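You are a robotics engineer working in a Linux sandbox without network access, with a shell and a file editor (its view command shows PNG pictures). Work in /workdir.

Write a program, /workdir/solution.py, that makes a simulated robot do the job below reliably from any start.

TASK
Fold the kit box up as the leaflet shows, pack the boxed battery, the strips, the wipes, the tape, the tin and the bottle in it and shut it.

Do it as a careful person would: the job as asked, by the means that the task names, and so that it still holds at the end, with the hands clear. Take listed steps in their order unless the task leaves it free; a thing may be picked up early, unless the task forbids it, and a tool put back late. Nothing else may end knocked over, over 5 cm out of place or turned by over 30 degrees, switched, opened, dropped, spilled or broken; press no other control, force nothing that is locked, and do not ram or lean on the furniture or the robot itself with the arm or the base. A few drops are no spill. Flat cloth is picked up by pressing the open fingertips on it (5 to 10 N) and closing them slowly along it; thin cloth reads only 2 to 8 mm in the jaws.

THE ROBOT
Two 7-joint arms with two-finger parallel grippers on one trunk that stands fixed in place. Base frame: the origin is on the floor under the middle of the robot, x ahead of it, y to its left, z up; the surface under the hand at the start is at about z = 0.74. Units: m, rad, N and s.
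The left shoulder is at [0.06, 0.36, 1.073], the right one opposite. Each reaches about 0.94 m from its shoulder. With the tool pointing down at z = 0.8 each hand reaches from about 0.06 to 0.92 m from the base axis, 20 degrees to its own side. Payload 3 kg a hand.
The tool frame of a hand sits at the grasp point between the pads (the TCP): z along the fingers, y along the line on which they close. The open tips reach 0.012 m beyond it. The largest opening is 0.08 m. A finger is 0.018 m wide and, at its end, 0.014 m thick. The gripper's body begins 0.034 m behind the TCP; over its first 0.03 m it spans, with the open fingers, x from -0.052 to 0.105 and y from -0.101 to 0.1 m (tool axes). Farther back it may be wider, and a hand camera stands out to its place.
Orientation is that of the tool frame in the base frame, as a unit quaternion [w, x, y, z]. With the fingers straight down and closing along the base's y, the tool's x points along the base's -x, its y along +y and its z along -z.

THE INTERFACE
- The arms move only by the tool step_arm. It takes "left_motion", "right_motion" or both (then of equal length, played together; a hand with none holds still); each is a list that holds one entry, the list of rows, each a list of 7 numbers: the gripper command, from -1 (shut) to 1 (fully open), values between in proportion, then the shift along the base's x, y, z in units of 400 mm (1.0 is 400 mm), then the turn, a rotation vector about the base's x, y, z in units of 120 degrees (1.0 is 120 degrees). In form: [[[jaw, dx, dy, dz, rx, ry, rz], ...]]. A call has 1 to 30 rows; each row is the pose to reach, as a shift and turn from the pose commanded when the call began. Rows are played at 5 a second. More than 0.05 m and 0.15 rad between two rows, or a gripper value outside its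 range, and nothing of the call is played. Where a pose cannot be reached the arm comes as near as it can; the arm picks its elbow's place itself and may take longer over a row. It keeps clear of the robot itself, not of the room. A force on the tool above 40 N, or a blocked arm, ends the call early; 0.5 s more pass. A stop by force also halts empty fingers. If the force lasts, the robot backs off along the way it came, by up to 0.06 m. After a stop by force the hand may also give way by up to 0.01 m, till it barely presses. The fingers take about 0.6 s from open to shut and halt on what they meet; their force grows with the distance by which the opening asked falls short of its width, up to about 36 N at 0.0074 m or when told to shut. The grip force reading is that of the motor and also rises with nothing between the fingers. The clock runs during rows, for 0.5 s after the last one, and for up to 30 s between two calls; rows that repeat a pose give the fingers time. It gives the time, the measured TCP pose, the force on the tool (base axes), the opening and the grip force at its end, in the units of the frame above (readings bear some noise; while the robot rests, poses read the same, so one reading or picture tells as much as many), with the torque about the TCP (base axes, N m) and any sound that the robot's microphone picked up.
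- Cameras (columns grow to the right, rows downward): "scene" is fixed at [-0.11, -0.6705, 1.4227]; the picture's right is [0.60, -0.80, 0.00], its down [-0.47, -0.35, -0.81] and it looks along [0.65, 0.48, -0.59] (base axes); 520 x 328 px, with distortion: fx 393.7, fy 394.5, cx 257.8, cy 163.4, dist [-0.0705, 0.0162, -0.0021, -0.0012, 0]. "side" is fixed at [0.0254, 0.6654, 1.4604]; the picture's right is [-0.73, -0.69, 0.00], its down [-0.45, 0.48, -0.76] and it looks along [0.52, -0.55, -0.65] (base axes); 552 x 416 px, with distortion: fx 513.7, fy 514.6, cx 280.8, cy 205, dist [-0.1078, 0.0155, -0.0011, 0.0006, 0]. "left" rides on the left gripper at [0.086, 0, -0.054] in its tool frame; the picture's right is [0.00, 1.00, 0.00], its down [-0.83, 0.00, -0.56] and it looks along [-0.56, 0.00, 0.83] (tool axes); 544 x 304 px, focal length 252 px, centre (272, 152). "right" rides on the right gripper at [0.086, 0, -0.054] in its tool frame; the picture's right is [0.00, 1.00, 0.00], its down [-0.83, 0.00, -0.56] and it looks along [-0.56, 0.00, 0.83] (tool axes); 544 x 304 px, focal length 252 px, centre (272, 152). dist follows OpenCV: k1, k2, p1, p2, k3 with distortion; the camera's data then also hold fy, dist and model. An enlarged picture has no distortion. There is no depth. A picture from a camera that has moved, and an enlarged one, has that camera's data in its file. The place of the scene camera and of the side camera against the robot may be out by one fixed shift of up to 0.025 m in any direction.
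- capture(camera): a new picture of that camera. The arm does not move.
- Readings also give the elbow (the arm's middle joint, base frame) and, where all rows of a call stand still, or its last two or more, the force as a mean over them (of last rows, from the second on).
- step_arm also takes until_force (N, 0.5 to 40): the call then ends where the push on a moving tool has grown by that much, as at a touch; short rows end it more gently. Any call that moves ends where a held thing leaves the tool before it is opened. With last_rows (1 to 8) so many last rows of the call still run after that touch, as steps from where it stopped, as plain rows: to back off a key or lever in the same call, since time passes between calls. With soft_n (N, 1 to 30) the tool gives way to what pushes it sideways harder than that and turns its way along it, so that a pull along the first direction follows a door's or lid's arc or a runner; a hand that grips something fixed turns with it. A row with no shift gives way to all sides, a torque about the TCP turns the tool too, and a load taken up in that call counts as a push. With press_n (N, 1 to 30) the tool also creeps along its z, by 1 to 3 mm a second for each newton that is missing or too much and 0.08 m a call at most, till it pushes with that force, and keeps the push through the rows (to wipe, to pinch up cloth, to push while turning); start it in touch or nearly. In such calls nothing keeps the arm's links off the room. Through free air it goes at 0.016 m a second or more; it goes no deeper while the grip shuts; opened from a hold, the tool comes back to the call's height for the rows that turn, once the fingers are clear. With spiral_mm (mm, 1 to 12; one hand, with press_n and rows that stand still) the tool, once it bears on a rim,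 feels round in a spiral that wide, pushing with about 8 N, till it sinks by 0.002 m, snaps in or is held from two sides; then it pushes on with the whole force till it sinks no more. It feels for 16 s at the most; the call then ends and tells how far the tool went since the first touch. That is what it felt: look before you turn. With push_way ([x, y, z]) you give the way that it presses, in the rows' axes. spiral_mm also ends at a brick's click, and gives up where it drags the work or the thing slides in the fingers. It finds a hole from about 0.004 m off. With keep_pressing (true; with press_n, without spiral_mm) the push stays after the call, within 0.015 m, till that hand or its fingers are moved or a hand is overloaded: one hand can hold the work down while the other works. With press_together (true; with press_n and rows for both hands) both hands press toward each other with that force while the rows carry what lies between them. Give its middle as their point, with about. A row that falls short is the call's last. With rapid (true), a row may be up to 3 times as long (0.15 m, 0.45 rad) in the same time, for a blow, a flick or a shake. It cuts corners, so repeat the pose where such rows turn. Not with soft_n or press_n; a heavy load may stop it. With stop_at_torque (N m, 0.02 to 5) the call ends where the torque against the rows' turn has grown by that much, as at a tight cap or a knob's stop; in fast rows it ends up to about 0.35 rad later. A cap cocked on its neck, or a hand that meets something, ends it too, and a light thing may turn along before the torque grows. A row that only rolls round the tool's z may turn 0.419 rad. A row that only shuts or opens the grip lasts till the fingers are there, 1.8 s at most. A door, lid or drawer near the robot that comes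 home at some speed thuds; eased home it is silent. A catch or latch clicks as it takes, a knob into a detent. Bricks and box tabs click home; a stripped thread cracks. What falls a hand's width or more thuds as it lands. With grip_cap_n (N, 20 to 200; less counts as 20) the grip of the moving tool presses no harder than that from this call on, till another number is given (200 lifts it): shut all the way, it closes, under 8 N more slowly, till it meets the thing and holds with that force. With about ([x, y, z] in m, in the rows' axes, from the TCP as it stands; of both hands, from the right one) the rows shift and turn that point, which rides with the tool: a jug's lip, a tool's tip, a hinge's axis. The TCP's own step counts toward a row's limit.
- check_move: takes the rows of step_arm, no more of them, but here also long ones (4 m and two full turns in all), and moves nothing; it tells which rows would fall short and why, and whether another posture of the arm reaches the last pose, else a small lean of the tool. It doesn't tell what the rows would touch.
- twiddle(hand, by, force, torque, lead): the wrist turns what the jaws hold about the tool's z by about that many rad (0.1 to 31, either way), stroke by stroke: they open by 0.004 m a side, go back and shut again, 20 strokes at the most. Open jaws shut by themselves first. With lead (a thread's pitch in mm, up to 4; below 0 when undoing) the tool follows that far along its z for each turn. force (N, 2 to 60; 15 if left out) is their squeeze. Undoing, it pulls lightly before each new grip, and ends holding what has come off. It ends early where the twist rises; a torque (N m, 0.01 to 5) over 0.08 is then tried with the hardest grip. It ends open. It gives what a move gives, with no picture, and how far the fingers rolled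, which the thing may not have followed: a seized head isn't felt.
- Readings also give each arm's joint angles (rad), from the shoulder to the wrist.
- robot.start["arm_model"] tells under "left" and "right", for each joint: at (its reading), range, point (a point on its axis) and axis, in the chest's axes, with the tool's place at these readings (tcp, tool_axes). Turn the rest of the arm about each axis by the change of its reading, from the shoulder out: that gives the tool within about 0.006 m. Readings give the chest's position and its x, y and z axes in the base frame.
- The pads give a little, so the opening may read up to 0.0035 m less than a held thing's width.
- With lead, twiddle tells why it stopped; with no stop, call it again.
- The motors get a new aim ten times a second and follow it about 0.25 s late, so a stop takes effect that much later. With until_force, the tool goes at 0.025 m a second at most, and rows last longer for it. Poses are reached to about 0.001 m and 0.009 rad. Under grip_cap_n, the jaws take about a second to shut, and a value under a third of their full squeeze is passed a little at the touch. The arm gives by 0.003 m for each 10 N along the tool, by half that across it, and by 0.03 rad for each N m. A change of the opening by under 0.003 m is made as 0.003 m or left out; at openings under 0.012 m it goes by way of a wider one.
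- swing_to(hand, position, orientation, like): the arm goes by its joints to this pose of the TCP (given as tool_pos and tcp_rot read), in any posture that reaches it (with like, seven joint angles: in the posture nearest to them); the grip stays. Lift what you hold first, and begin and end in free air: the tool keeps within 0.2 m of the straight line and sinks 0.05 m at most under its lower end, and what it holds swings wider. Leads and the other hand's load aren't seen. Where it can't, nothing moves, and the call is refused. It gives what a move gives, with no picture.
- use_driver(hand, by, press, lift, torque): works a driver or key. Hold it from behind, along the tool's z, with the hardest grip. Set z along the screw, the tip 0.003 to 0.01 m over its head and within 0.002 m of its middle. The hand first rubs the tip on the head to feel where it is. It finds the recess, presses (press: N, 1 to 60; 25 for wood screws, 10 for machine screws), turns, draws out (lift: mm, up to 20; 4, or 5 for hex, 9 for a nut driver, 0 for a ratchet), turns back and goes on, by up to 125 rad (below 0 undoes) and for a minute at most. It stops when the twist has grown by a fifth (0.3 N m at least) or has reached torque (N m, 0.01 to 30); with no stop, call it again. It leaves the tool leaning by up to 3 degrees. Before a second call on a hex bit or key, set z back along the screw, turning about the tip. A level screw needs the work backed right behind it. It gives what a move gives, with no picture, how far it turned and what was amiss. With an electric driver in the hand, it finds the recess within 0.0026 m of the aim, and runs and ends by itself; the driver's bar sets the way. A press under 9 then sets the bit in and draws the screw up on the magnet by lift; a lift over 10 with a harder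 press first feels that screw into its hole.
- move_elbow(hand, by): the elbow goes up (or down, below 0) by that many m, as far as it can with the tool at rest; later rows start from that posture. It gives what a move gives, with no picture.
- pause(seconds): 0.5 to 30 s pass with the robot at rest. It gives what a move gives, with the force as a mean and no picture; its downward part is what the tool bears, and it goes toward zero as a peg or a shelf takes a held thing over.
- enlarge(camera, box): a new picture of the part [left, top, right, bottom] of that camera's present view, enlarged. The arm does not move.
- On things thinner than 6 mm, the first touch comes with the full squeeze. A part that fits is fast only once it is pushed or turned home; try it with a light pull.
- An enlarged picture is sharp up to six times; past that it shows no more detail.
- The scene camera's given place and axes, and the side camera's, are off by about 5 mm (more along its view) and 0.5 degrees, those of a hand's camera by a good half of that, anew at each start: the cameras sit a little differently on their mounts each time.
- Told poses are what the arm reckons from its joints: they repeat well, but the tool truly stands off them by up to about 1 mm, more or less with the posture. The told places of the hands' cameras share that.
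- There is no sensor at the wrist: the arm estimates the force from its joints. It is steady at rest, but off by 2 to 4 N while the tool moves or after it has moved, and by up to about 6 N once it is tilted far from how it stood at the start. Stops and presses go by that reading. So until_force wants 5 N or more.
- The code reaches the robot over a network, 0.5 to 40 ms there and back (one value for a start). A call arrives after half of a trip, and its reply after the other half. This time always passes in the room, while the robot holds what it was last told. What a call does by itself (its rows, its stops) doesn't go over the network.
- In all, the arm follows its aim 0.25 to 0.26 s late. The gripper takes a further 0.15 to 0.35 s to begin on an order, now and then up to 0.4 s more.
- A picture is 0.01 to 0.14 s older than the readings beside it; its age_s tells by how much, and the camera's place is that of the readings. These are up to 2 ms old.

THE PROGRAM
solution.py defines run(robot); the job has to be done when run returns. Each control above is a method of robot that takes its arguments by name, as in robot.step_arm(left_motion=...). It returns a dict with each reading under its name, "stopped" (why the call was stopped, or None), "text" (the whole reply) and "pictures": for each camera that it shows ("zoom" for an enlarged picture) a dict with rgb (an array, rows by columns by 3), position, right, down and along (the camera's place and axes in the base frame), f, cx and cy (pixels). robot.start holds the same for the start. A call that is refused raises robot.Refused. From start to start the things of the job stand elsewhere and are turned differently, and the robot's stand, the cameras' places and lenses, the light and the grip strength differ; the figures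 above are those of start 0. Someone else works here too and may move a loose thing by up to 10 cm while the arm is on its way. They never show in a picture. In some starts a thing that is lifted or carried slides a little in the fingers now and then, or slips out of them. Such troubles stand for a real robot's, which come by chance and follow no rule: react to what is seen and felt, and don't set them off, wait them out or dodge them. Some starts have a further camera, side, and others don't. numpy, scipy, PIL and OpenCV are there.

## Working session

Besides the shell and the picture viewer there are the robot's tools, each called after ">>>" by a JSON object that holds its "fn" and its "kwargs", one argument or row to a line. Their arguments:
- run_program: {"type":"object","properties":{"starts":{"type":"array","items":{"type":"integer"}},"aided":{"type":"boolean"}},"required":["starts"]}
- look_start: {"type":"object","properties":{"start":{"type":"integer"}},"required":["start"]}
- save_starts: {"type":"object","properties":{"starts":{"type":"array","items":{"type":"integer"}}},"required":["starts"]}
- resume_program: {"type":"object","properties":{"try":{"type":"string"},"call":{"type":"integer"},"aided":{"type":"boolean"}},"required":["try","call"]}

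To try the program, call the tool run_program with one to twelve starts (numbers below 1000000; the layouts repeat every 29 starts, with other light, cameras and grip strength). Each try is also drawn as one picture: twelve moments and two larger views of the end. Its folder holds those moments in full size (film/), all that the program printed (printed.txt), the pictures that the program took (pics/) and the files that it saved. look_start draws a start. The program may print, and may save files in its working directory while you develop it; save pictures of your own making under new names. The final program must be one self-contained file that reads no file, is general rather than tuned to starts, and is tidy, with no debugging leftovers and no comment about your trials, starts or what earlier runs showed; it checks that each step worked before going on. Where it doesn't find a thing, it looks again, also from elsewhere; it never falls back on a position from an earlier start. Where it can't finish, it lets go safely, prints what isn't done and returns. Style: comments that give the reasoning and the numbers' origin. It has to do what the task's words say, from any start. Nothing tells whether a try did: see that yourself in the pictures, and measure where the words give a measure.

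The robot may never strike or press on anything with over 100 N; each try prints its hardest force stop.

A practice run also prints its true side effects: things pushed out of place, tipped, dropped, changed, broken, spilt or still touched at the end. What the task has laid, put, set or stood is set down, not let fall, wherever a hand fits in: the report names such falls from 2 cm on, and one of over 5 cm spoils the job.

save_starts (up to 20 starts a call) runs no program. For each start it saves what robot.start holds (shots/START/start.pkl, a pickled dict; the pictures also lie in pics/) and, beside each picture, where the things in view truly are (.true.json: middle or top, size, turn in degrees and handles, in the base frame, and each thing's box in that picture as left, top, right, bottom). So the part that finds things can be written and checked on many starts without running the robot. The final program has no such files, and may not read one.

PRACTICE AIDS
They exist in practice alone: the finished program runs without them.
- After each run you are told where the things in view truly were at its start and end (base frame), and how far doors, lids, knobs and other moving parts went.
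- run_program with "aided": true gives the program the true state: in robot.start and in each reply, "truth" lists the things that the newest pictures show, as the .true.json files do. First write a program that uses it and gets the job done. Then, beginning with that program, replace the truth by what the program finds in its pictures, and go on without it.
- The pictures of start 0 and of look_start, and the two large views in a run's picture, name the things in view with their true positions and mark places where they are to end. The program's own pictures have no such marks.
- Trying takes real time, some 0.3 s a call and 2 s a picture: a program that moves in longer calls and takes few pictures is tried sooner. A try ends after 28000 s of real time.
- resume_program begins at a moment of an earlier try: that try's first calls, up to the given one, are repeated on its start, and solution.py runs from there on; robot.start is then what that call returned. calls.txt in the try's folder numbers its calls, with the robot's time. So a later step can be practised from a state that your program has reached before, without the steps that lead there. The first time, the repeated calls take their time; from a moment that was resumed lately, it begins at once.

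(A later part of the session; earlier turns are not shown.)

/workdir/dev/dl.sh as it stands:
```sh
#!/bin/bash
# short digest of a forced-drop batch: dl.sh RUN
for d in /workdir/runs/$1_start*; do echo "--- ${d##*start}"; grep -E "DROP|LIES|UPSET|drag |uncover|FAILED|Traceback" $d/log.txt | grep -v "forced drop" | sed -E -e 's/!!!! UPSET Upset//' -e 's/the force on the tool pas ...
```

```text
truly, at the start (base frame, m): kit box middle [0.502, -0.076, 0.741], turned -176.0 degrees; boxed battery middle [0.571, 0.306, 0.748], turned 74.0 degrees; kit box inside top [0.502, -0.078, 0.743], turned -176.0 degrees; strips middle [0.83, -0.331, 0.748], turned 58.0 degrees; wipes middle [0.688, 0.237, 0.749], turned 156.0 degrees; tape middle [0.623, -0.463, 0.75], turned 175.0 degrees; tin middle [0.68, 0.347, 0.749], turned 101.0 degrees; bottle middle [0.502, -0.599, 0.749], turned -96.0 degrees; kit box lid middle [0.519, -0.299, 0.741], turned to 0.0 degrees (shut 90.0, open 0.0); kit box lid flap middle [0.528, -0.403, 0.741], turned to 0.0 degrees (shut 90.0, open 0.0); kit box right lid wing middle [0.399, -0.311, 0.741], turned to 0.0 degrees (shut 90.0, open 0.0); kit box left lid wing middle [0.641, -0.292, 0.741], turned to 0.0 degrees (shut 90.0, open 0.0); kit box back wall middle [0.511, -0.19, 0.741], turned to -0.0 degrees (shut 90.0, open 0.0); kit box right back ear middle [0.38, -0.2, 0.741], turned to 0.0 degrees (shut 90.0, open 0.0); kit box left front ear middle [0.624, 0.049, 0.741], turned to -0.0 degrees (shut 90.0, open 0.0); kit box left back ear middle [0.642, -0.179, 0.741], turned to 0.0 degrees (shut 90.0, open 0.0)
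truly, at the end (base frame, m): kit box middle [0.5, 0.109, 0.741], turned -175.0 degrees; boxed battery middle [0.536, 0.139, 0.751], turned 6.0 degrees; kit box inside top [0.5, 0.107, 0.743], turned -175.0 degrees; strips middle [0.508, 0.072, 0.751], turned 95.0 degrees; wipes middle [0.448, 0.099, 0.752], turned -175.0 degrees; tape middle [0.442, 0.151, 0.753], turned -92.0 degrees; tin middle [0.451, 0.045, 0.752], turned 17.0 degrees; bottle middle [0.561, 0.077, 0.752], turned -84.0 degrees; kit box wall top middle [0.492, 0.194, 0.792], turned to 88.7 degrees (shut 90.0, open 0.0); kit box right front ear middle [0.415, 0.187, 0.767], turned to 89.6 degrees (shut 90.0, open 0.0); kit box lid flap middle [0.493, 0.186, 0.772], turned to 87.7 degrees (shut 90.0, open 0.0); kit box right lid wing middle [0.401, 0.096, 0.773], turned to 96.0 degrees (shut 90.0, open 0.0); kit box front wall middle [0.492, 0.198, 0.767], turned to 89.4 degrees (shut 90.0, open 0.0); kit box inner wall middle [0.493, 0.19, 0.767], turned to 90.5 degrees (shut 90.0, open 0.0); kit box right side middle [0.394, 0.099, 0.767], turned to 89.3 degrees (shut 90.0, open 0.0); kit box lid middle [0.501, 0.102, 0.792], turned to 91.9 degrees (shut 90.0, open 0.0)
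truly, parts that move: kit box lid turns from 90 (shut) to 0 (open) degrees: 0 at the start, -3.6 to 91.9 on the way, 91.9 at the end; kit box lid flap turns from 90 (shut) to 0 (open) degrees: 0 at the start, 0 to 127.8 on the way, 87.7 at the end; kit box right lid wing turns from 90 (shut) to 0 (open) degrees: 0 at the start, -0.1 to 163.2 on the way, 96 at the end; kit box left lid wing turns from 90 (shut) to 0 (open) degrees: 0 at the start, 0 to 159.8 on the way, 94 at the end; kit box back wall turns from 90 (shut) to 0 (open) degrees: -0 at the start, -1.1 to 90.6 on the way, 87.7 at the end; kit box right back ear turns from 90 (shut) to 0 (open) degrees: 0 at the start, -36.2 to 157.6 on the way, 91.6 at the end; kit box left front ear turns from 90 (shut) to 0 (open) degrees: -0 at the start, -21.5 to 150.8 on the way, 89.6 at the end; kit box left back ear turns from 90 (shut) to 0 (open) degrees: 0 at the start, -7.6 to 158.1 on the way, 91.5 at the end

start 1129: the program ran to its end; ended at 1567 s after 890 calls; force stops 1, the hardest at 40 N; side effects: none; picture: runs/086_start1129/film.png
truly, at the start (base frame, m): kit box middle [0.453, 0.014, 0.741], turned -156.0 degrees; boxed battery middle [0.441, 0.456, 0.748], turned -179.0 degrees; kit box inside top [0.454, 0.013, 0.743], turned -156.0 degrees; strips middle [0.43, -0.436, 0.748], turned -132.0 degrees; wipes middle [0.563, 0.256, 0.749], turned 59.0 degrees; tape middle [0.343, -0.311, 0.75], turned 47.0 degrees; tin middle [0.389, 0.267, 0.749], turned -154.0 degrees; bottle middle [0.653, -0.38, 0.749], turned 144.0 degrees; kit box lid flap middle [0.584, -0.286, 0.741], turned to 0.0 degrees (shut 90.0, open 0.0); kit box lid middle [0.542, -0.191, 0.741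], turned to 0.0 degrees (shut 90.0, open 0.0); kit box right lid wing middle [0.432, -0.242, 0.741], turned to 0.0 degrees (shut 90.0, open 0.0); kit box left lid wing middle [0.655, -0.145, 0.741], turned to 0.0 degrees (shut 90.0, open 0.0); kit box left front ear middle [0.527, 0.172, 0.741], turned to -0.0 degrees (shut 90.0, open 0.0); kit box back wall middle [0.499, -0.091, 0.741], turned to -0.0 degrees (shut 90.0, open 0.0); kit box front wall middle [0.407, 0.119, 0.741], turned to -0.0 degrees (shut 90.0, open 0.0); kit box wall top middle [0.396, 0.145, 0.741], turned to -0.0 degrees (shut 90.0, open 0.0)
truly, at the end (base frame, m): kit box middle [0.526, 0.023, 0.741], turned 178.0 degrees; boxed battery middle [0.567, 0.046, 0.751], turned 178.0 degrees; kit box inside top [0.526, 0.022, 0.743], turned 178.0 degrees; strips middle [0.53, -0.017, 0.751], turned -91.0 degrees; wipes middle [0.475, 0.02, 0.752], turned -1.0 degrees; tape middle [0.474, 0.071, 0.753], turned 14.0 degrees; tin middle [0.469, -0.029, 0.752], turned -139.0 degrees; bottle middle [0.585, -0.016, 0.752], turned -91.0 degrees; kit box wall top middle [0.529, 0.109, 0.792], turned to 89.4 degrees (shut 90.0, open 0.0); kit box right front ear middle [0.451, 0.112, 0.767], turned to 89.6 degrees (shut 90.0, open 0.0); kit box lid flap middle [0.529, 0.101, 0.773], turned to 88.1 degrees (shut 90.0, open 0.0); kit box right lid wing middle [0.426, 0.023, 0.773], turned to 97.2 degrees (shut 90.0, open 0.0); kit box front wall middle [0.529, 0.113, 0.767], turned to 89.4 degrees (shut 90.0, open 0.0); kit box inner wall middle [0.529, 0.105, 0.767], turned to 89.8 degrees (shut 90.0, open 0.0); kit box lid middle [0.526, 0.016, 0.793], turned to 91.5 degrees (shut 90.0, open 0.0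); kit box right side middle [0.419, 0.027, 0.767], turned to 89.3 degrees (shut 90.0, open 0.0)
truly, parts that move: kit box lid flap turns from 90 (shut) to 0 (open) degrees: 0 at the start, 0 to 127.7 on the way, 88.1 at the end; kit box lid turns from 90 (shut) to 0 (open) degrees: 0 at the start, -0.1 to 91.5 on the way, 91.5 at the end; kit box right lid wing turns from 90 (shut) to 0 (open) degrees: 0 at the start, 0 to 165.4 on the way, 97.2 at the end; kit box left lid wing turns from 90 (shut) to 0 (open) degrees: 0 at the start, 0 to 160 on the way, 94.1 at the end; kit box left front ear turns from 90 (shut) to 0 (open) degrees: -0 at the start, -24.8 to 151.1 on the way, 89.6 at the end; kit box back wall turns from 90 (shut) to 0 (open) degrees: -0 at the start, -0.7 to 90.7 on the way, 87.7 at the end; kit box front wall turns from 90 (shut) to 0 (open) degrees: -0 at the start, -2.5 to 91.3 on the way, 89.4 at the end; kit box wall top turns from 90 (shut) to 0 (open) degrees: -0 at the start, -0 to 97.8 on the way, 89.4 at the end

start 1130: the program ran to its end; ended at 1260 s after 708 calls; force stops 0; side effects: none; picture: runs/086_start1130/film.png
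truly, at the start (base frame, m): kit box middle [0.551, -0.063, 0.741], turned 169.0 degrees; boxed battery middle [0.583, 0.243, 0.748], turned -140.0 degrees; kit box inside top [0.551, -0.065, 0.743], turned 169.0 degrees; strips middle [0.613, -0.581, 0.748], turned 38.0 degrees; wipes middle [0.726, 0.186, 0.749], turned 84.0 degrees; tape middle [0.68, -0.477, 0.75], turned -35.0 degrees; tin middle [0.483, 0.334, 0.749], turned -157.0 degrees; bottle middle [0.491, -0.485, 0.749], turned 175.0 degrees; kit box lid middle [0.507, -0.282, 0.741], turned to 0.0 degrees (shut 90.0, open 0.0); kit box lid flap middle [0.486, -0.384, 0.741], turned to 0.0 degrees (shut 90.0, open 0.0); kit box right lid wing middle [0.387, -0.261, 0.741], turned to 0.0 degrees (shut 90.0, open 0.0); kit box back wall middle [0.529, -0.175, 0.741], turned to -0.0 degrees (shut 90.0, open 0.0); kit box left lid wing middle [0.626, -0.309, 0.741], turned to 0.0 degrees (shut 90.0, open 0.0); kit box inner wall middle [0.585, 0.104, 0.741], turned to -0.0 degrees (shut 90.0, open 0.0); kit box right back ear middle [0.4, -0.148, 0.741], turned to 0.0 degrees (shut 90.0, open 0.0); kit box wall top middle [0.58, 0.077, 0.741], turned to -0.0 degrees (shut 90.0, open 0.0)
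truly, at the end (base frame, m): kit box middle [0.521, 0.06, 0.741], turned -177.0 degrees; boxed battery middle [0.559, 0.086, 0.751], turned -178.0 degrees; kit box inside top [0.522, 0.058, 0.743], turned -177.0 degrees; strips middle [0.529, 0.019, 0.751], turned -87.0 degrees; wipes middle [0.471, 0.051, 0.752], turned 3.0 degrees; tape middle [0.466, 0.103, 0.753], turned 58.0 degrees; tin middle [0.47, 0.001, 0.752], turned 116.0 degrees; bottle middle [0.584, 0.024, 0.752], turned -86.0 degrees; kit box wall top middle [0.517, 0.146, 0.792], turned to 89.8 degrees (shut 90.0, open 0.0); kit box right front ear middle [0.44, 0.142, 0.767], turned to 89.6 degrees (shut 90.0, open 0.0); kit box lid flap middle [0.518, 0.138, 0.772], turned to 87.9 degrees (shut 90.0, open 0.0); kit box right lid wing middle [0.422, 0.052, 0.773], turned to 95.8 degrees (shut 90.0, open 0.0); kit box front wall middle [0.517, 0.149, 0.767], turned to 89.4 degrees (shut 90.0, open 0.0); kit box inner wall middle [0.518, 0.142, 0.767], turned to 89.4 degrees (shut 90.0, open 0.0); kit box lid middle [0.522, 0.053, 0.792], turned to 91.8 degrees (shut 90.0, open 0.0); kit box right side middle [0.415, 0.055, 0.767], turned to 89.3 degrees (shut 90.0, open 0.0)
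truly, parts that move: kit box lid turns from 90 (shut) to 0 (open) degrees: 0 at the start, -0.7 to 91.8 on the way, 91.8 at the end; kit box lid flap turns from 90 (shut) to 0 (open) degrees: 0 at the start, 0 to 128.7 on the way, 87.9 at the end; kit box right lid wing turns from 90 (shut) to 0 (open) degrees: 0 at the start, 0 to 163.5 on the way, 95.8 at the end; kit box back wall turns from 90 (shut) to 0 (open) degrees: -0 at the start, -0.5 to 90.7 on the way, 87.8 at the end; kit box left lid wing turns from 90 (shut) to 0 (open) degrees: 0 at the start, 0 to 160.1 on the way, 94.3 at the end; kit box inner wall turns from 90 (shut) to 0 (open) degrees: -0 at the start, -3.6 to 100.1 on the way, 89.4 at the end; kit box right back ear turns from 90 (shut) to 0 (open) degrees: 0 at the start, -16.2 to 161.6 on the way, 92.3 at the end; kit box wall top turns from 90 (shut) to 0 (open) degrees: -0 at the start, -0.3 to 98 on the way, 89.8 at the end

start 1131: the program ran to its end; ended at 1288 s after 716 calls; force stops 0; side effects: kit screws was dropped, not set down; tin was let fall 6 cm into its place; picture: runs/086_start1131/film.png
truly, at the start (base frame, m): kit box middle [0.446, -0.032, 0.741], turned -158.0 degrees; boxed battery middle [0.569, 0.376, 0.748], turned -137.0 degrees; kit box inside top [0.446, -0.034, 0.743], turned -158.0 degrees; strips middle [0.537, -0.457, 0.748], turned -13.0 degrees; wipes middle [0.529, 0.225, 0.749], turned -56.0 degrees; tape middle [0.355, -0.427, 0.75], turned -60.0 degrees; tin middle [0.647, 0.205, 0.749], turned 153.0 degrees; bottle middle [0.628, -0.455, 0.749], turned -126.0 degrees; kit box lid middle [0.53, -0.239, 0.741], turned to 0.0 degrees (shut 90.0, open 0.0); kit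 box left front ear middle [0.524, 0.124, 0.741], turned to -0.0 degrees (shut 90.0, open 0.0); kit box right lid wing middle [0.418, -0.288, 0.741], turned to 0.0 degrees (shut 90.0, open 0.0); kit box lid flap middle [0.569, -0.336, 0.741], turned to 0.0 degrees (shut 90.0, open 0.0); kit box left side middle [0.568, 0.018, 0.741], turned to 0.0 degrees (shut 90.0, open 0.0); kit box front wall middle [0.403, 0.074, 0.741], turned to -0.0 degrees (shut 90.0, open 0.0); kit box back wall middle [0.489, -0.138, 0.741], turned to -0.0 degrees (shut 90.0, open 0.0); kit box wall top middle [0.392, 0.1, 0.741], turned to -0.0 degrees (shut 90.0, open 0.0)
truly, at the end (base frame, m): kit box middle [0.442, 0.093, 0.741], turned -176.0 degrees; kit box inside top [0.442, 0.092, 0.743], turned -176.0 degrees; strips middle [0.449, 0.052, 0.751], turned -86.0 degrees; wipes middle [0.392, 0.081, 0.752], turned 5.0 degrees; bottle middle [0.504, 0.06, 0.752], turned -86.0 degrees; kit box wall top middle [0.436, 0.179, 0.792], turned to 88.5 degrees (shut 90.0, open 0.0); kit box right front ear middle [0.358, 0.173, 0.767], turned to 89.6 degrees (shut 90.0, open 0.0); kit box lid flap middle [0.436, 0.171, 0.771], turned to 87.5 degrees (shut 90.0, open 0.0); kit box right lid wing middle [0.343, 0.082, 0.772], turned to 95.8 degrees (shut 90.0, open 0.0); kit box front wall middle [0.436, 0.182, 0.767], turned to 89.4 degrees (shut 90.0, open 0.0); kit box inner wall middle [0.436, 0.175, 0.767], turned to 90.7 degrees (shut 90.0, open 0.0); kit box right side middle [0.336, 0.086, 0.767], turned to 89.3 degrees (shut 90.0, open 0.0); kit box lid middle [0.443, 0.086, 0.792], turned to 92.2 degrees (shut 90.0, open 0.0); kit box right back ear middle [0.37, 0.003, 0.767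], turned to 91.0 degrees (shut 90.0, open 0.0); kit box back wall middle [0.449, 0.003, 0.767], turned to 87.6 degrees (shut 90.0, open 0.0); kit box left front ear middle [0.512, 0.185, 0.766], turned to 89.6 degrees (shut 90.0, open 0.0)
truly, parts that move: kit box lid turns from 90 (shut) to 0 (open) degrees: 0 at the start, -0.1 to 92.2 on the way, 92.2 at the end; kit box left front ear turns from 90 (shut) to 0 (open) degrees: -0 at the start, -24.1 to 150 on the way, 89.6 at the end; kit box right lid wing turns from 90 (shut) to 0 (open) degrees: 0 at the start, 0 to 164.4 on the way, 95.8 at the end; kit box lid flap turns from 90 (shut) to 0 (open) degrees: 0 at the start, 0 to 126.1 on the way, 87.5 at the end; kit box left side turns from 90 (shut) to 0 (open) degrees: 0 at the start, 0 to 144.9 on the way, 91.5 at the end; kit box front wall turns from 90 (shut) to 0 (open) degrees: -0 at the start, -1.2 to 91.2 on the way, 89.4 at the end; kit box back wall turns from 90 (shut) to 0 (open) degrees: -0 at the start, -0.4 to 90.6 on the way, 87.6 at the end; kit box wall top turns from 90 (shut) to 0 (open) degrees: -0 at the start, -0.3 to 97.6 on the way, 88.5 at the end

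start 1132: the program ran to its end; ended at 1254 s after 680 calls; force stops 0; side effects: kit battery was dropped, not set down; boxed battery was let fall 7 cm into its place; picture: runs/086_start1132/film.png
truly, at the start (base frame, m): kit box middle [0.546, 0.026, 0.741], turned 169.0 degrees; boxed battery middle [0.576, 0.39, 0.748], turned -81.0 degrees; kit box inside top [0.546, 0.024, 0.743], turned 169.0 degrees; strips middle [0.54, -0.396, 0.748], turned -115.0 degrees; wipes middle [0.756, 0.303, 0.749], turned -137.0 degrees; tape middle [0.548, -0.486, 0.75], turned 85.0 degrees; tin middle [0.516, 0.276, 0.749], turned -22.0 degrees; bottle middle [0.672, -0.427, 0.749], turned -97.0 degrees; kit box left lid wing middle [0.623, -0.219, 0.741], turned to 0.0 degrees (shut 90.0, open 0.0); kit box lid middle [0.504, -0.193, 0.741], turned to 0.0 degrees (shut 90.0, open 0.0); kit box inner wall middle [0.578, 0.194, 0.741], turned to -0.0 degrees (shut 90.0, open 0.0); kit box lid flap middle [0.485, -0.296, 0.741], turned to 0.0 degrees (shut 90.0, open 0.0); kit box wall top middle [0.573, 0.166, 0.741], turned to -0.0 degrees (shut 90.0, open 0.0); kit box front wall middle [0.568, 0.138, 0.741], turned to -0.0 degrees (shut 90.0, open 0.0); kit box left back ear middle [0.654, -0.11, 0.741], turned to 0.0 degrees (shut 90.0, open 0.0); kit box back wall middle [0.525, -0.086, 0.741], turned to -0.0 degrees (shut 90.0, open 0.0)
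truly, at the end (base frame, m): kit box middle [0.513, 0.024, 0.741], turned -170.0 degrees; boxed battery middle [0.547, 0.055, 0.751], turned 10.0 degrees; kit box inside top [0.513, 0.022, 0.743], turned -170.0 degrees; wipes middle [0.462, 0.008, 0.752], turned -170.0 degrees; tin middle [0.468, -0.044, 0.752], turned -159.0 degrees; bottle middle [0.579, -0.004, 0.752], turned 101.0 degrees; kit box wall top middle [0.498, 0.108, 0.792], turned to 88.8 degrees (shut 90.0, open 0.0); kit box right front ear middle [0.421, 0.094, 0.767], turned to 89.6 degrees (shut 90.0, open 0.0); kit box lid flap middle [0.499, 0.1, 0.773], turned to 87.9 degrees (shut 90.0, open 0.0); kit box right lid wing middle [0.415, 0.003, 0.773], turned to 96.8 degrees (shut 90.0, open 0.0); kit box front wall middle [0.497, 0.112, 0.767], turned to 89.4 degrees (shut 90.0, open 0.0); kit box inner wall middle [0.498, 0.105, 0.767], turned to 90.3 degrees (shut 90.0, open 0.0); kit box lid middle [0.514, 0.017, 0.792], turned to 91.7 degrees (shut 90.0, open 0.0); kit box right side middle [0.408, 0.005, 0.767], turned to 89.3 degrees (shut 90.0, open 0.0); kit box right back ear middle [0.45, -0.074, 0.767], turned to 92.1 degrees (shut 90.0, open 0.0); kit box back wall middle [0.529, -0.065, 0.767], turned to 87.7 degrees (shut 90.0, open 0.0)
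truly, parts that move: kit box left lid wing turns from 90 (shut) to 0 (open) degrees: 0 at the start, 0 to 160 on the way, 94.1 at the end; kit box lid turns from 90 (shut) to 0 (open) degrees: 0 at the start, -0.8 to 91.7 on the way, 91.7 at the end; kit box inner wall turns from 90 (shut) to 0 (open) degrees: -0 at the start, -3 to 108.2 on the way, 90.3 at the end; kit box lid flap turns from 90 (shut) to 0 (open) degrees: 0 at the start, 0 to 128.1 on the way, 87.9 at the end; kit box wall top turns from 90 (shut) to 0 (open) degrees: -0 at the start, -0.3 to 97.9 on the way, 88.8 at the end; kit box front wall turns from 90 (shut) to 0 (open) degrees: -0 at the start, -1.7 to 91.6 on the way, 89.4 at the end; kit box left back ear turns from 90 (shut) to 0 (open) degrees: 0 at the start, -8.7 to 158 on the way, 91.9 at the end; kit box back wall turns from 90 (shut) to 0 (open) degrees: -0 at the start, -0.8 to 90.6 on the way, 87.7 at the end

start 1133: the program ran to its end; ended at 1371 s after 853 calls; force stops 0; side effects: tin was let fall 4 cm into its place; picture: runs/086_start1133/film.png
truly, at the start (base frame, m): kit box middle [0.479, -0.077, 0.741], turned 162.0 degrees; boxed battery middle [0.479, 0.267, 0.748], turned -157.0 degrees; kit box inside top [0.478, -0.078, 0.743], turned 162.0 degrees; strips middle [0.676, -0.276, 0.748], turned 69.0 degrees; wipes middle [0.599, 0.196, 0.749], turned -37.0 degrees; tape middle [0.763, -0.325, 0.75], turned 142.0 degrees; tin middle [0.589, 0.323, 0.749], turned -177.0 degrees; bottle middle [0.476, -0.521, 0.749], turned 172.0 degrees; kit box left lid wing middle [0.524, -0.33, 0.741], turned to 0.0 degrees (shut 90.0, open 0.0); kit box left back ear middle [0.568, -0.226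, 0.741], turned to 0.0 degrees (shut 90.0, open 0.0); kit box inner wall middle [0.532, 0.085, 0.741], turned to -0.0 degrees (shut 90.0, open 0.0); kit box lid middle [0.409, -0.289, 0.741], turned to 0.0 degrees (shut 90.0, open 0.0); kit box lid flap middle [0.377, -0.388, 0.741], turned to 0.0 degrees (shut 90.0, open 0.0); kit box wall top middle [0.523, 0.059, 0.741], turned to -0.0 degrees (shut 90.0, open 0.0); kit box front wall middle [0.514, 0.032, 0.741], turned to -0.0 degrees (shut 90.0, open 0.0); kit box back wall middle [0.443, -0.185, 0.741], turned to -0.0 degrees (shut 90.0, open 0.0)
truly, at the end (base frame, m): kit box middle [0.479, -0.026, 0.741], turned -170.0 degrees; boxed battery middle [0.514, 0.005, 0.751], turned -171.0 degrees; kit box inside top [0.479, -0.028, 0.743], turned -170.0 degrees; strips middle [0.49, -0.065, 0.751], turned 100.0 degrees; wipes middle [0.43, -0.04, 0.752], turned 10.0 degrees; tape middle [0.418, 0.012, 0.753], turned -118.0 degrees; tin middle [0.493, 0.035, 0.764], turned -127.0 degrees; bottle middle [0.476, -0.521, 0.749], turned 172.0 degrees; kit box lid flap middle [0.522, -0.272, 0.898], turned to 73.9 degrees (shut 90.0, open 0.0); kit box right lid wing middle [0.412, -0.225, 0.842], turned to 95.5 degrees (shut 90.0, open 0.0); kit box lid middle [0.513, -0.217, 0.825], turned to 4.2 degrees (shut 90.0, open 0.0); kit box left lid wing middle [0.61, -0.19, 0.842], turned to 94.2 degrees (shut 90.0, open 0.0); kit box right back ear middle [0.416, -0.122, 0.767], turned to 94.2 degrees (shut 90.0, open 0.0)
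truly, parts that move: kit box left lid wing turns from 90 (shut) to 0 (open) degrees: 0 at the start, 0 to 160 on the way, 94.2 at the end; kit box left back ear turns from 90 (shut) to 0 (open) degrees: 0 at the start, -7.7 to 156.9 on the way, 93 at the end; kit box inner wall turns from 90 (shut) to 0 (open) degrees: -0 at the start, -3.1 to 106.8 on the way, 90.9 at the end; kit box lid turns from 90 (shut) to 0 (open) degrees: 0 at the start, -0.2 to 16.6 on the way, 4.2 at the end; kit box lid flap turns from 90 (shut) to 0 (open) degrees: 0 at the start, 0 to 127 on the way, 73.9 at the end; kit box wall top turns from 90 (shut) to 0 (open) degrees: -0 at the start, -0.3 to 98 on the way, 88.3 at the end; kit box front wall turns from 90 (shut) to 0 (open) degrees: -0 at the start, -0.3 to 90.7 on the way, 89.4 at the end; kit box back wall turns from 90 (shut) to 0 (open) degrees: -0 at the start, -0.4 to 35.9 on the way, 35.9 at the end
Stopped because the tin is not seen from close by. Not done: tin, bottle, count, lid

start 1134: the program ran to its end; ended at 1193 s after 661 calls; force stops 0; side effects: none; picture: runs/086_start1134/film.png
truly, at the start (base frame, m): kit box middle [0.602, 0.13, 0.741], turned 147.0 degrees; boxed battery middle [0.601, 0.416, 0.748], turned -96.0 degrees; kit box inside top [0.601, 0.129, 0.743], turned 147.0 degrees; strips middle [0.735, -0.381, 0.748], turned 11.0 degrees; wipes middle [0.689, 0.503, 0.749], turned -4.0 degrees; tape middle [0.646, -0.268, 0.75], turned 79.0 degrees; tin middle [0.724, 0.371, 0.749], turned 97.0 degrees; bottle middle [0.787, -0.267, 0.749], turned -139.0 degrees; kit box left lid wing middle [0.582, -0.126, 0.741], turned to 0.0 degrees (shut 90.0, open 0.0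); kit box lid flap middle [0.425, -0.146, 0.741], turned to 0.0 degrees (shut 90.0, open 0.0); kit box lid middle [0.482, -0.058, 0.741], turned to -0.0 degrees (shut 90.0, open 0.0); kit box left back ear middle [0.651, -0.037, 0.741], turned to 0.0 degrees (shut 90.0, open 0.0); kit box back wall middle [0.54, 0.034, 0.741], turned to -0.0 degrees (shut 90.0, open 0.0); kit box right front ear middle [0.553, 0.298, 0.741], turned to -0.0 degrees (shut 90.0, open 0.0); kit box right side middle [0.491, 0.201, 0.741], turned to 0.0 degrees (shut 90.0, open 0.0); kit box right lid wing middle [0.378, 0.005, 0.741], turned to 0.0 degrees (shut 90.0, open 0.0)
truly, at the end (base frame, m): kit box middle [0.565, 0.094, 0.741], turned 175.0 degrees; boxed battery middle [0.607, 0.114, 0.751], turned 175.0 degrees; kit box inside top [0.565, 0.092, 0.743], turned 175.0 degrees; strips middle [0.566, 0.053, 0.751], turned 84.0 degrees; wipes middle [0.513, 0.093, 0.752], turned -5.0 degrees; tape middle [0.516, 0.145, 0.753], turned 96.0 degrees; tin middle [0.506, 0.043, 0.752], turned -140.0 degrees; bottle middle [0.62, 0.051, 0.752], turned -95.0 degrees; kit box wall top middle [0.573, 0.18, 0.792], turned to 89.2 degrees (shut 90.0, open 0.0); kit box right front ear middle [0.496, 0.187, 0.766], turned to 89.6 degrees (shut 90.0, open 0.0); kit box lid flap middle [0.572, 0.171, 0.772], turned to 87.8 degrees (shut 90.0, open 0.0); kit box front wall middle [0.573, 0.183, 0.767], turned to 89.4 degrees (shut 90.0, open 0.0); kit box right lid wing middle [0.465, 0.1, 0.773], turned to 96.6 degrees (shut 90.0, open 0.0); kit box inner wall middle [0.572, 0.176, 0.767], turned to 90.0 degrees (shut 90.0, open 0.0); kit box lid middle [0.564, 0.087, 0.792], turned to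 91.8 degrees (shut 90.0, open 0.0); kit box right side middle [0.459, 0.104, 0.767], turned to 90.1 degrees (shut 90.0, open 0.0)
truly, parts that move: kit box left lid wing turns from 90 (shut) to 0 (open) degrees: 0 at the start, 0 to 159.8 on the way, 94.1 at the end; kit box lid flap turns from 90 (shut) to 0 (open) degrees: 0 at the start, 0 to 126.2 on the way, 87.8 at the end; kit box lid turns from 90 (shut) to 0 (open) degrees: -0 at the start, -1 to 91.8 on the way, 91.8 at the end; kit box left back ear turns from 90 (shut) to 0 (open) degrees: 0 at the start, -7.1 to 157.8 on the way, 92.1 at the end; kit box back wall turns from 90 (shut) to 0 (open) degrees: -0 at the start, -0.8 to 90.7 on the way, 87.7 at the end; kit box right front ear turns from 90 (shut) to 0 (open) degrees: -0 at the start, -42.2 to 149.8 on the way, 89.6 at the end; kit box right side turns from 90 (shut) to 0 (open) degrees: 0 at the start, 0 to 150.2 on the way, 90.1 at the end; kit box right lid wing turns from 90 (shut) to 0 (open) degrees: 0 at the start, -0.7 to 164.2 on the way, 96.6 at the end

start 1135: the program ran to its end; ended at 1366 s after 769 calls; force stops 0; side effects: tape was let fall 5 cm into its place; picture: runs/086_start1135/film.png
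truly, at the start (base frame, m): kit box middle [0.655, 0.051, 0.741], turned 31.0 degrees; boxed battery middle [0.612, 0.437, 0.748], turned -43.0 degrees; kit box inside top [0.654, 0.052, 0.743], turned 31.0 degrees; strips middle [0.799, -0.278, 0.748], turned -91.0 degrees; wipes middle [0.73, 0.357, 0.749], turned -114.0 degrees; tape middle [0.611, -0.301, 0.75], turned 176.0 degrees; tin middle [0.819, 0.348, 0.749], turned -170.0 degrees; bottle middle [0.569, -0.4, 0.749], turned 76.0 degrees; kit box left front ear middle [0.603, -0.116, 0.741], turned to -0.0 degrees (shut 90.0, open 0.0); kit box inner wall middle [0.744, -0.095, 0.741], turned to -0.0 degrees (shut 90.0, open 0.0); kit box wall top middle [0.729, -0.071, 0.741], turned to -0.0 degrees (shut 90.0, open 0.0); kit box front wall middle [0.715, -0.047, 0.741], turned to -0.0 degrees (shut 90.0, open 0.0); kit box left side middle [0.543, -0.018, 0.741], turned to 0.0 degrees (shut 90.0, open 0.0); red battery carton middle [0.753, -0.61, 0.799], turned -90.0 degrees
truly, at the end (base frame, m): kit box middle [0.624, -0.024, 0.741], turned -1.0 degrees; boxed battery middle [0.666, -0.051, 0.751], turned 0.0 degrees; kit box inside top [0.624, -0.022, 0.743], turned -1.0 degrees; strips middle [0.625, 0.017, 0.751], turned -92.0 degrees; wipes middle [0.574, -0.019, 0.752], turned 0.0 degrees; tape middle [0.568, -0.069, 0.753], turned -69.0 degrees; tin middle [0.57, 0.029, 0.752], turned 99.0 degrees; bottle middle [0.681, 0.016, 0.752], turned 88.0 degrees; kit box wall top middle [0.623, -0.11, 0.792], turned to 88.9 degrees (shut 90.0, open 0.0); kit box left front ear middle [0.545, -0.109, 0.767], turned to 89.6 degrees (shut 90.0, open 0.0); kit box lid flap middle [0.623, -0.102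, 0.773], turned to 88.1 degrees (shut 90.0, open 0.0); kit box left lid wing middle [0.524, -0.02, 0.773], turned to 96.4 degrees (shut 90.0, open 0.0); kit box front wall middle [0.623, -0.113, 0.767], turned to 89.4 degrees (shut 90.0, open 0.0); kit box inner wall middle [0.623, -0.106, 0.767], turned to 90.3 degrees (shut 90.0, open 0.0); kit box lid middle [0.624, -0.017, 0.793], turned to 91.5 degrees (shut 90.0, open 0.0); kit box left side middle [0.517, -0.023, 0.767], turned to 89.2 degrees (shut 90.0, open 0.0)
truly, parts that move: kit box left front ear turns from 90 (shut) to 0 (open) degrees: -0 at the start, -34.6 to 151.4 on the way, 89.6 at the end; kit box inner wall turns from 90 (shut) to 0 (open) degrees: -0 at the start, -3.6 to 108.7 on the way, 90.3 at the end; kit box wall top turns from 90 (shut) to 0 (open) degrees: -0 at the start, -0 to 97.1 on the way, 88.9 at the end; kit box front wall turns from 90 (shut) to 0 (open) degrees: -0 at the start, -3.6 to 92.2 on the way, 89.4 at the end; kit box left side turns from 90 (shut) to 0 (open) degrees: 0 at the start, 0 to 148.3 on the way, 89.2 at the end; kit box lid flap turns from 90 (shut) to 0 (open) degrees: 0 at the start, 0 to 125.9 on the way, 88.1 at the end; kit box lid turns from 90 (shut) to 0 (open) degrees: -0 at the start, -2.1 to 91.5 on the way, 91.5 at the end; kit box left lid wing turns from 90 (shut) to 0 (open) degrees: 0 at the start, -0.2 to 163.8 on the way, 96.4 at the end

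start 1137: the program ran to its end; ended at 1136 s after 632 calls; force stops 0; side effects: kitbox flap is still touched; picture: runs/086_start1137/film.png
truly, at the start (base frame, m): kit box middle [0.385, 0.058, 0.741], turned -173.0 degrees; boxed battery middle [0.395, 0.381, 0.748], turned 59.0 degrees; kit box inside top [0.385, 0.056, 0.743], turned -173.0 degrees; strips middle [0.531, -0.32, 0.748], turned -177.0 degrees; wipes middle [0.555, 0.391, 0.749], turned -144.0 degrees; tape middle [0.284, -0.386, 0.75], turned -44.0 degrees; tin middle [0.615, 0.3, 0.749], turned -176.0 degrees; bottle middle [0.575, -0.405, 0.749], turned -44.0 degrees; kit box left front ear middle [0.502, 0.187, 0.741], turned to -0.0 degrees (shut 90.0, open 0.0); kit box lid flap middle [0.422, -0.268, 0.741], turned to 0.0 degrees (shut 90.0, open 0.0); kit box left lid wing middle [0.531, -0.153, 0.741], turned to 0.0 degrees (shut 90.0, open 0.0); kit box lid middle [0.41, -0.164, 0.741], turned to 0.0 degrees (shut 90.0, open 0.0); box leaflet middle [0.721, -0.104, 0.873], turned -97.0 degrees; kit box inner wall middle [0.365, 0.227, 0.741], turned to -0.0 degrees (shut 90.0, open 0.0); kit box wall top middle [0.368, 0.2, 0.741], turned to -0.0 degrees (shut 90.0, open 0.0); kit box front wall middle [0.371, 0.171, 0.741], turned to -0.0 degrees (shut 90.0, open 0.0)
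truly, at the end (base frame, m): kit box middle [0.426, 0.111, 0.741], turned 173.0 degrees; boxed battery middle [0.469, 0.129, 0.751], turned -6.0 degrees; kit box inside top [0.425, 0.109, 0.743], turned 173.0 degrees; strips middle [0.427, 0.068, 0.751], turned -97.0 degrees; wipes middle [0.375, 0.109, 0.752], turned 173.0 degrees; tape middle [0.377, 0.163, 0.753], turned 39.0 degrees; tin middle [0.365, 0.061, 0.752], turned 87.0 degrees; bottle middle [0.481, 0.064, 0.752], turned 84.0 degrees; kit box lid flap middle [0.415, 0.019, 0.963], turned to 73.4 degrees (shut 90.0, open 0.0); kit box lid middle [0.413, 0.002, 0.872], turned to 19.2 degrees (shut 90.0, open 0.0); kit box right lid wing middle [0.316, 0.033, 0.876], turned to 95.1 degrees (shut 90.0, open 0.0); kit box left lid wing middle [0.515, 0.01, 0.876], turned to 94.3 degrees (shut 90.0, open 0.0); kit box back wall middle [0.414, 0.013, 0.765], turned to 69.1 degrees (shut 90.0, open 0.0); kit box right back ear middle [0.338, 0.037, 0.767], turned to 94.7 degrees (shut 90.0, open 0.0); kit box left back ear middle [0.494, 0.018, 0.767], turned to 93.0 degrees (shut 90.0, open 0.0); kit box right side middle [0.319, 0.123, 0.767], turned to 89.1 degrees (shut 90.0, open 0.0)
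truly, parts that move: kit box left front ear turns from 90 (shut) to 0 (open) degrees: -0 at the start, -23.5 to 150 on the way, 89.6 at the end; kit box lid flap turns from 90 (shut) to 0 (open) degrees: 0 at the start, 0 to 126.7 on the way, 73.4 at the end; kit box left lid wing turns from 90 (shut) to 0 (open) degrees: 0 at the start, 0 to 160.2 on the way, 94.3 at the end; kit box lid turns from 90 (shut) to 0 (open) degrees: 0 at the start, -0.1 to 23.8 on the way, 19.2 at the end; kit box inner wall turns from 90 (shut) to 0 (open) degrees: -0 at the start, -3 to 108.7 on the way, 91.4 at the end; kit box wall top turns from 90 (shut) to 0 (open) degrees: -0 at the start, -0.3 to 97.6 on the way, 87.7 at the end; kit box front wall turns from 90 (shut) to 0 (open) degrees: -0 at the start, -0.6 to 91.2 on the way, 89.4 at the end; kit box right lid wing turns from 90 (shut) to 0 (open) degrees: 0 at the start, 0 to 161.8 on the way, 95.1 at the end
Stopped because out of reach. Not done: lid
```

```bash
cd /workdir
dev/dl.sh 086 | grep -E "^---|\(|FAILED|drag|uncover" | cut -c1-110; grep -h MARGIN runs/086_start*/log.txt | sed -E 's/:.*MARGIN/ MARGIN/; s/#[0-9]+ //' | sort | uniq -c | sort -rn | head -5
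```

```text
--- 1125
  drag [-3. -4.  0.] 114
  drag [1. 5. 0.] 110
  drag [9. 4. 0.] 20
  drag [3. 4. 0.] 20
(a finger met something beside the bottle) [recover, put_aside, pick]
(a finger met something beside the bottle) [recover, put_aside, pick]
(the back wall has been knocked down) []
--- 1126
(stopped in row 8 (right hand): the held thing left the tool; the commanded pose is now the measured
--- 1127
(out of reach) [shut, stand_back, go, play2, play]
--- 1128
(the back wall has been knocked down) []
  uncover [  0. -70.   0.]
  drag [-7. 34.  0.] 4
--- 1129
(out of reach) [fold_side, fold_panel, meet_edge, descend, move, play2, play]
(stopped in row 6 (left hand): the held thing left the tool; the commanded pose is now the measured 
(stopped in row 25 (right hand):  at 40 N [fold_front, raise_front, move, play2, play]
(out of reach) [fold_wing, fold_panel, meet_edge, go, play2, play]
(stopped in row 4 (right hand): the held thing left the tool; the commanded pose is now the measured
--- 1130
(the tape is not between the fingers) [pack, pick]
(stopped in row 5 (right hand): the held thing left the tool; the commanded pose is now the measured
--- 1131
(stopped in row 6 (right hand): the held thing left the tool; the commanded pose is now the measured
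--- 1132
--- 1133
(the tin is not seen from close by) [recover, locate]
(the tin is not seen from close by) [recover, locate]
(the tin is not seen from close by) [recover, locate]
(the tin is not seen from close by) [recover, locate]
(the tin is not seen from close by) [recover, locate]
FAILED tin
--- 1134
--- 1135
(the wipes is not between the fingers) [recover, put_aside, pick]
(the back wall has been knocked down) []
--- 1137
(a finger met something beside the tape) [pack, put_aside, pick]
(out of reach) [shut, move, play2, play]
(out of reach) [is_shut, inspect, stand_back, go, play2, play]
(out of reach) [is_shut, inspect, stand_back, go, play2, play]
(out of reach) [is_shut, inspect, stand_back, go, play2, play]
(out of reach) [is_shut, inspect, stand_back, go, play2, play]
(out of reach) [is_shut, inspect, stand_back, go, play2, play]
FAILED lid
      2 preload MARGIN u<30
      2 lifted MARGIN u<30
      2 lifted MARGIN u<27
      1 lifted MARGIN u<24
      1 lifted MARGIN u<21
```

```bash
cd /workdir; awk '/==== lid/{f=1} f' runs/086_start1137/log.txt | cut -c1-210 | head -30; grep -A9 -m1 "==== lid" runs/085_start1116/log.txt | cut -c1-210
```

```text
==== lid #598 t=1076
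plan [424. 107.] 174 [] -8.9
#601 check share 0.83 +-0.9 moved [-0.6, -0.5],-0.2 err [-0.3, 0.4],-0.0
#606 slid down: t=1100 r(-12.4,107.5,34.7) F(1,-1,0) op0.0 l(0.6,-96.8,38.1) F(-2,2,-1) op0.0 back=80 lid=6
#607 upright: t=1102 r(-12.9,98.7,35.7) F(2,4,-2) op0.0 l(0.5,-97.5,38.1) F(-2,-1,-1) op0.0 back=88 lid=5
#608 turned: t=1109 r(8.8,102.3,36.1) F(1,3,2) op0.0 l(0.5,-97.3,38.1) F(-1,-1,1) op0.0 off(-2,0,1d,tilt0) back=91
   #609 right hand out of reach, approached as far as the arm can: row 2 (row 2: joint 1, 6 at its end (1 is at the shoulder); short by 0.003 m and 0.087 rad)
!!!! UPSET Upset('out of reach') ['shut', 'move', 'play2', 'play']
==== lid #609 t=1110
   #613 right hand out of reach, approached as far as the arm can: row 1 (row 1: joint 1, 5, 6 at its end (1 is at the shoulder); short by 0.009 m and 0.035 rad)
!!!! UPSET Upset('out of reach') ['is_shut', 'inspect', 'stand_back', 'go', 'play2', 'play']
==== lid #613 t=1115
   #615 right hand out of reach, approached as far as the arm can: row 2 (row 2: joint 1, 5, 6 at its end (1 is at the shoulder); short by 0.007 m and 0.017 rad)
   #617 right hand out of reach, approached as far as the arm can: row 1 (row 1: joint 1, 5, 6 at its end (1 is at the shoulder); short by 0.035 m and 0.122 rad)
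!!!! UPSET Upset('out of reach') ['is_shut', 'inspect', 'stand_back', 'go', 'play2', 'play']
==== lid #617 t=1120
   #619 right hand out of reach, approached as far as the arm can: row 2 (row 2: joint 1, 5, 6 at its end (1 is at the shoulder); short by 0.007 m and 0.017 rad)
   #621 right hand out of reach, approached as far as the arm can: row 1 (row 1: joint 1, 5, 6 at its end (1 is at the shoulder); short by 0.035 m and 0.105 rad)
!!!! UPSET Upset('out of reach') ['is_shut', 'inspect', 'stand_back', 'go', 'play2', 'play']
==== lid #621 t=1124
   #623 right hand out of reach, approached as far as the arm can: row 2 (row 2: joint 1, 5, 6 at its end (1 is at the shoulder); short by 0.007 m and 0.017 rad)
   #625 right hand out of reach, approached as far as the arm can: row 1 (row 1: joint 1, 5, 6 at its end (1 is at the shoulder); short by 0.034 m and 0.122 rad)
!!!! UPSET Upset('out of reach') ['is_shut', 'inspect', 'stand_back', 'go', 'play2', 'play']
==== lid #625 t=1128
   #627 right hand out of reach, approached as far as the arm can: row 2 (row 2: joint 1, 5, 6 at its end (1 is at the shoulder); short by 0.007 m and 0.017 rad)
   #629 right hand out of reach, approached as far as the arm can: row 1 (row 1: joint 1, 5, 6 at its end (1 is at the shoulder); short by 0.034 m and 0.105 rad)
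!!!! UPSET Upset('out of reach') ['is_shut', 'inspect', 'stand_back', 'go', 'play2', 'play']
   #631 right hand out of reach, approached as far as the arm can: row 2 (row 2: joint 1, 5, 6 at its end (1 is at the shoulder); short by 0.007 m and 0.017 rad)
   #632 right hand out of reach, approached as far as the arm can: row 1 (row 1: joint 1, 5, 6 at its end (1 is at the shoulder); short by 0.036 m and 0.0 rad)
FAILED lid
==== lid #713 t=1344
plan [523.  -3.] 187 [] -8.8
#716 check share 0.76 +-1.0 moved [-0.6, -0.2],-0.1 err [0.9, 0.4],-0.2
#721 slid down: t=1365 r(-13.1,108.9,34.9) F(-2,-0,-0) op0.0 l(0.3,-97.2,38.6) F(-2,-2,-1) op0.0 back=78 lid=8
#722 upright: t=1367 r(-12.8,99.7,36.2) F(-2,2,0) op0.0 l(0.0,-98.1,38.6) F(-2,-4,-2) op0.0 back=86 lid=4
#723 turned: t=1373 r(8.8,102.6,37.1) F(-0,1,0) op0.0 l(0.1,-97.7,38.6) F(-0,-5,-3) op0.0 off(-6,-1,1d,tilt0) back=91 RBe=93 lid=33
#724 palm: t=1376 r(8.5,104.8,38.2) F(-2,1,1) op0.0 l(0.1,-97.7,38.6) F(-0,-5,-2) op0.0 off(-6,-1,1d,tilt0) 
   #727 left hand out of reach, approached as far as the arm can: row 8 (row 8: the arm would meet the other arm; short by 0.003 m and 0.0 rad)
!!!! UPSET Upset('out of reach') ['shut', 'move', 'play2', 'play']
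==== lid #727 t=1382
```

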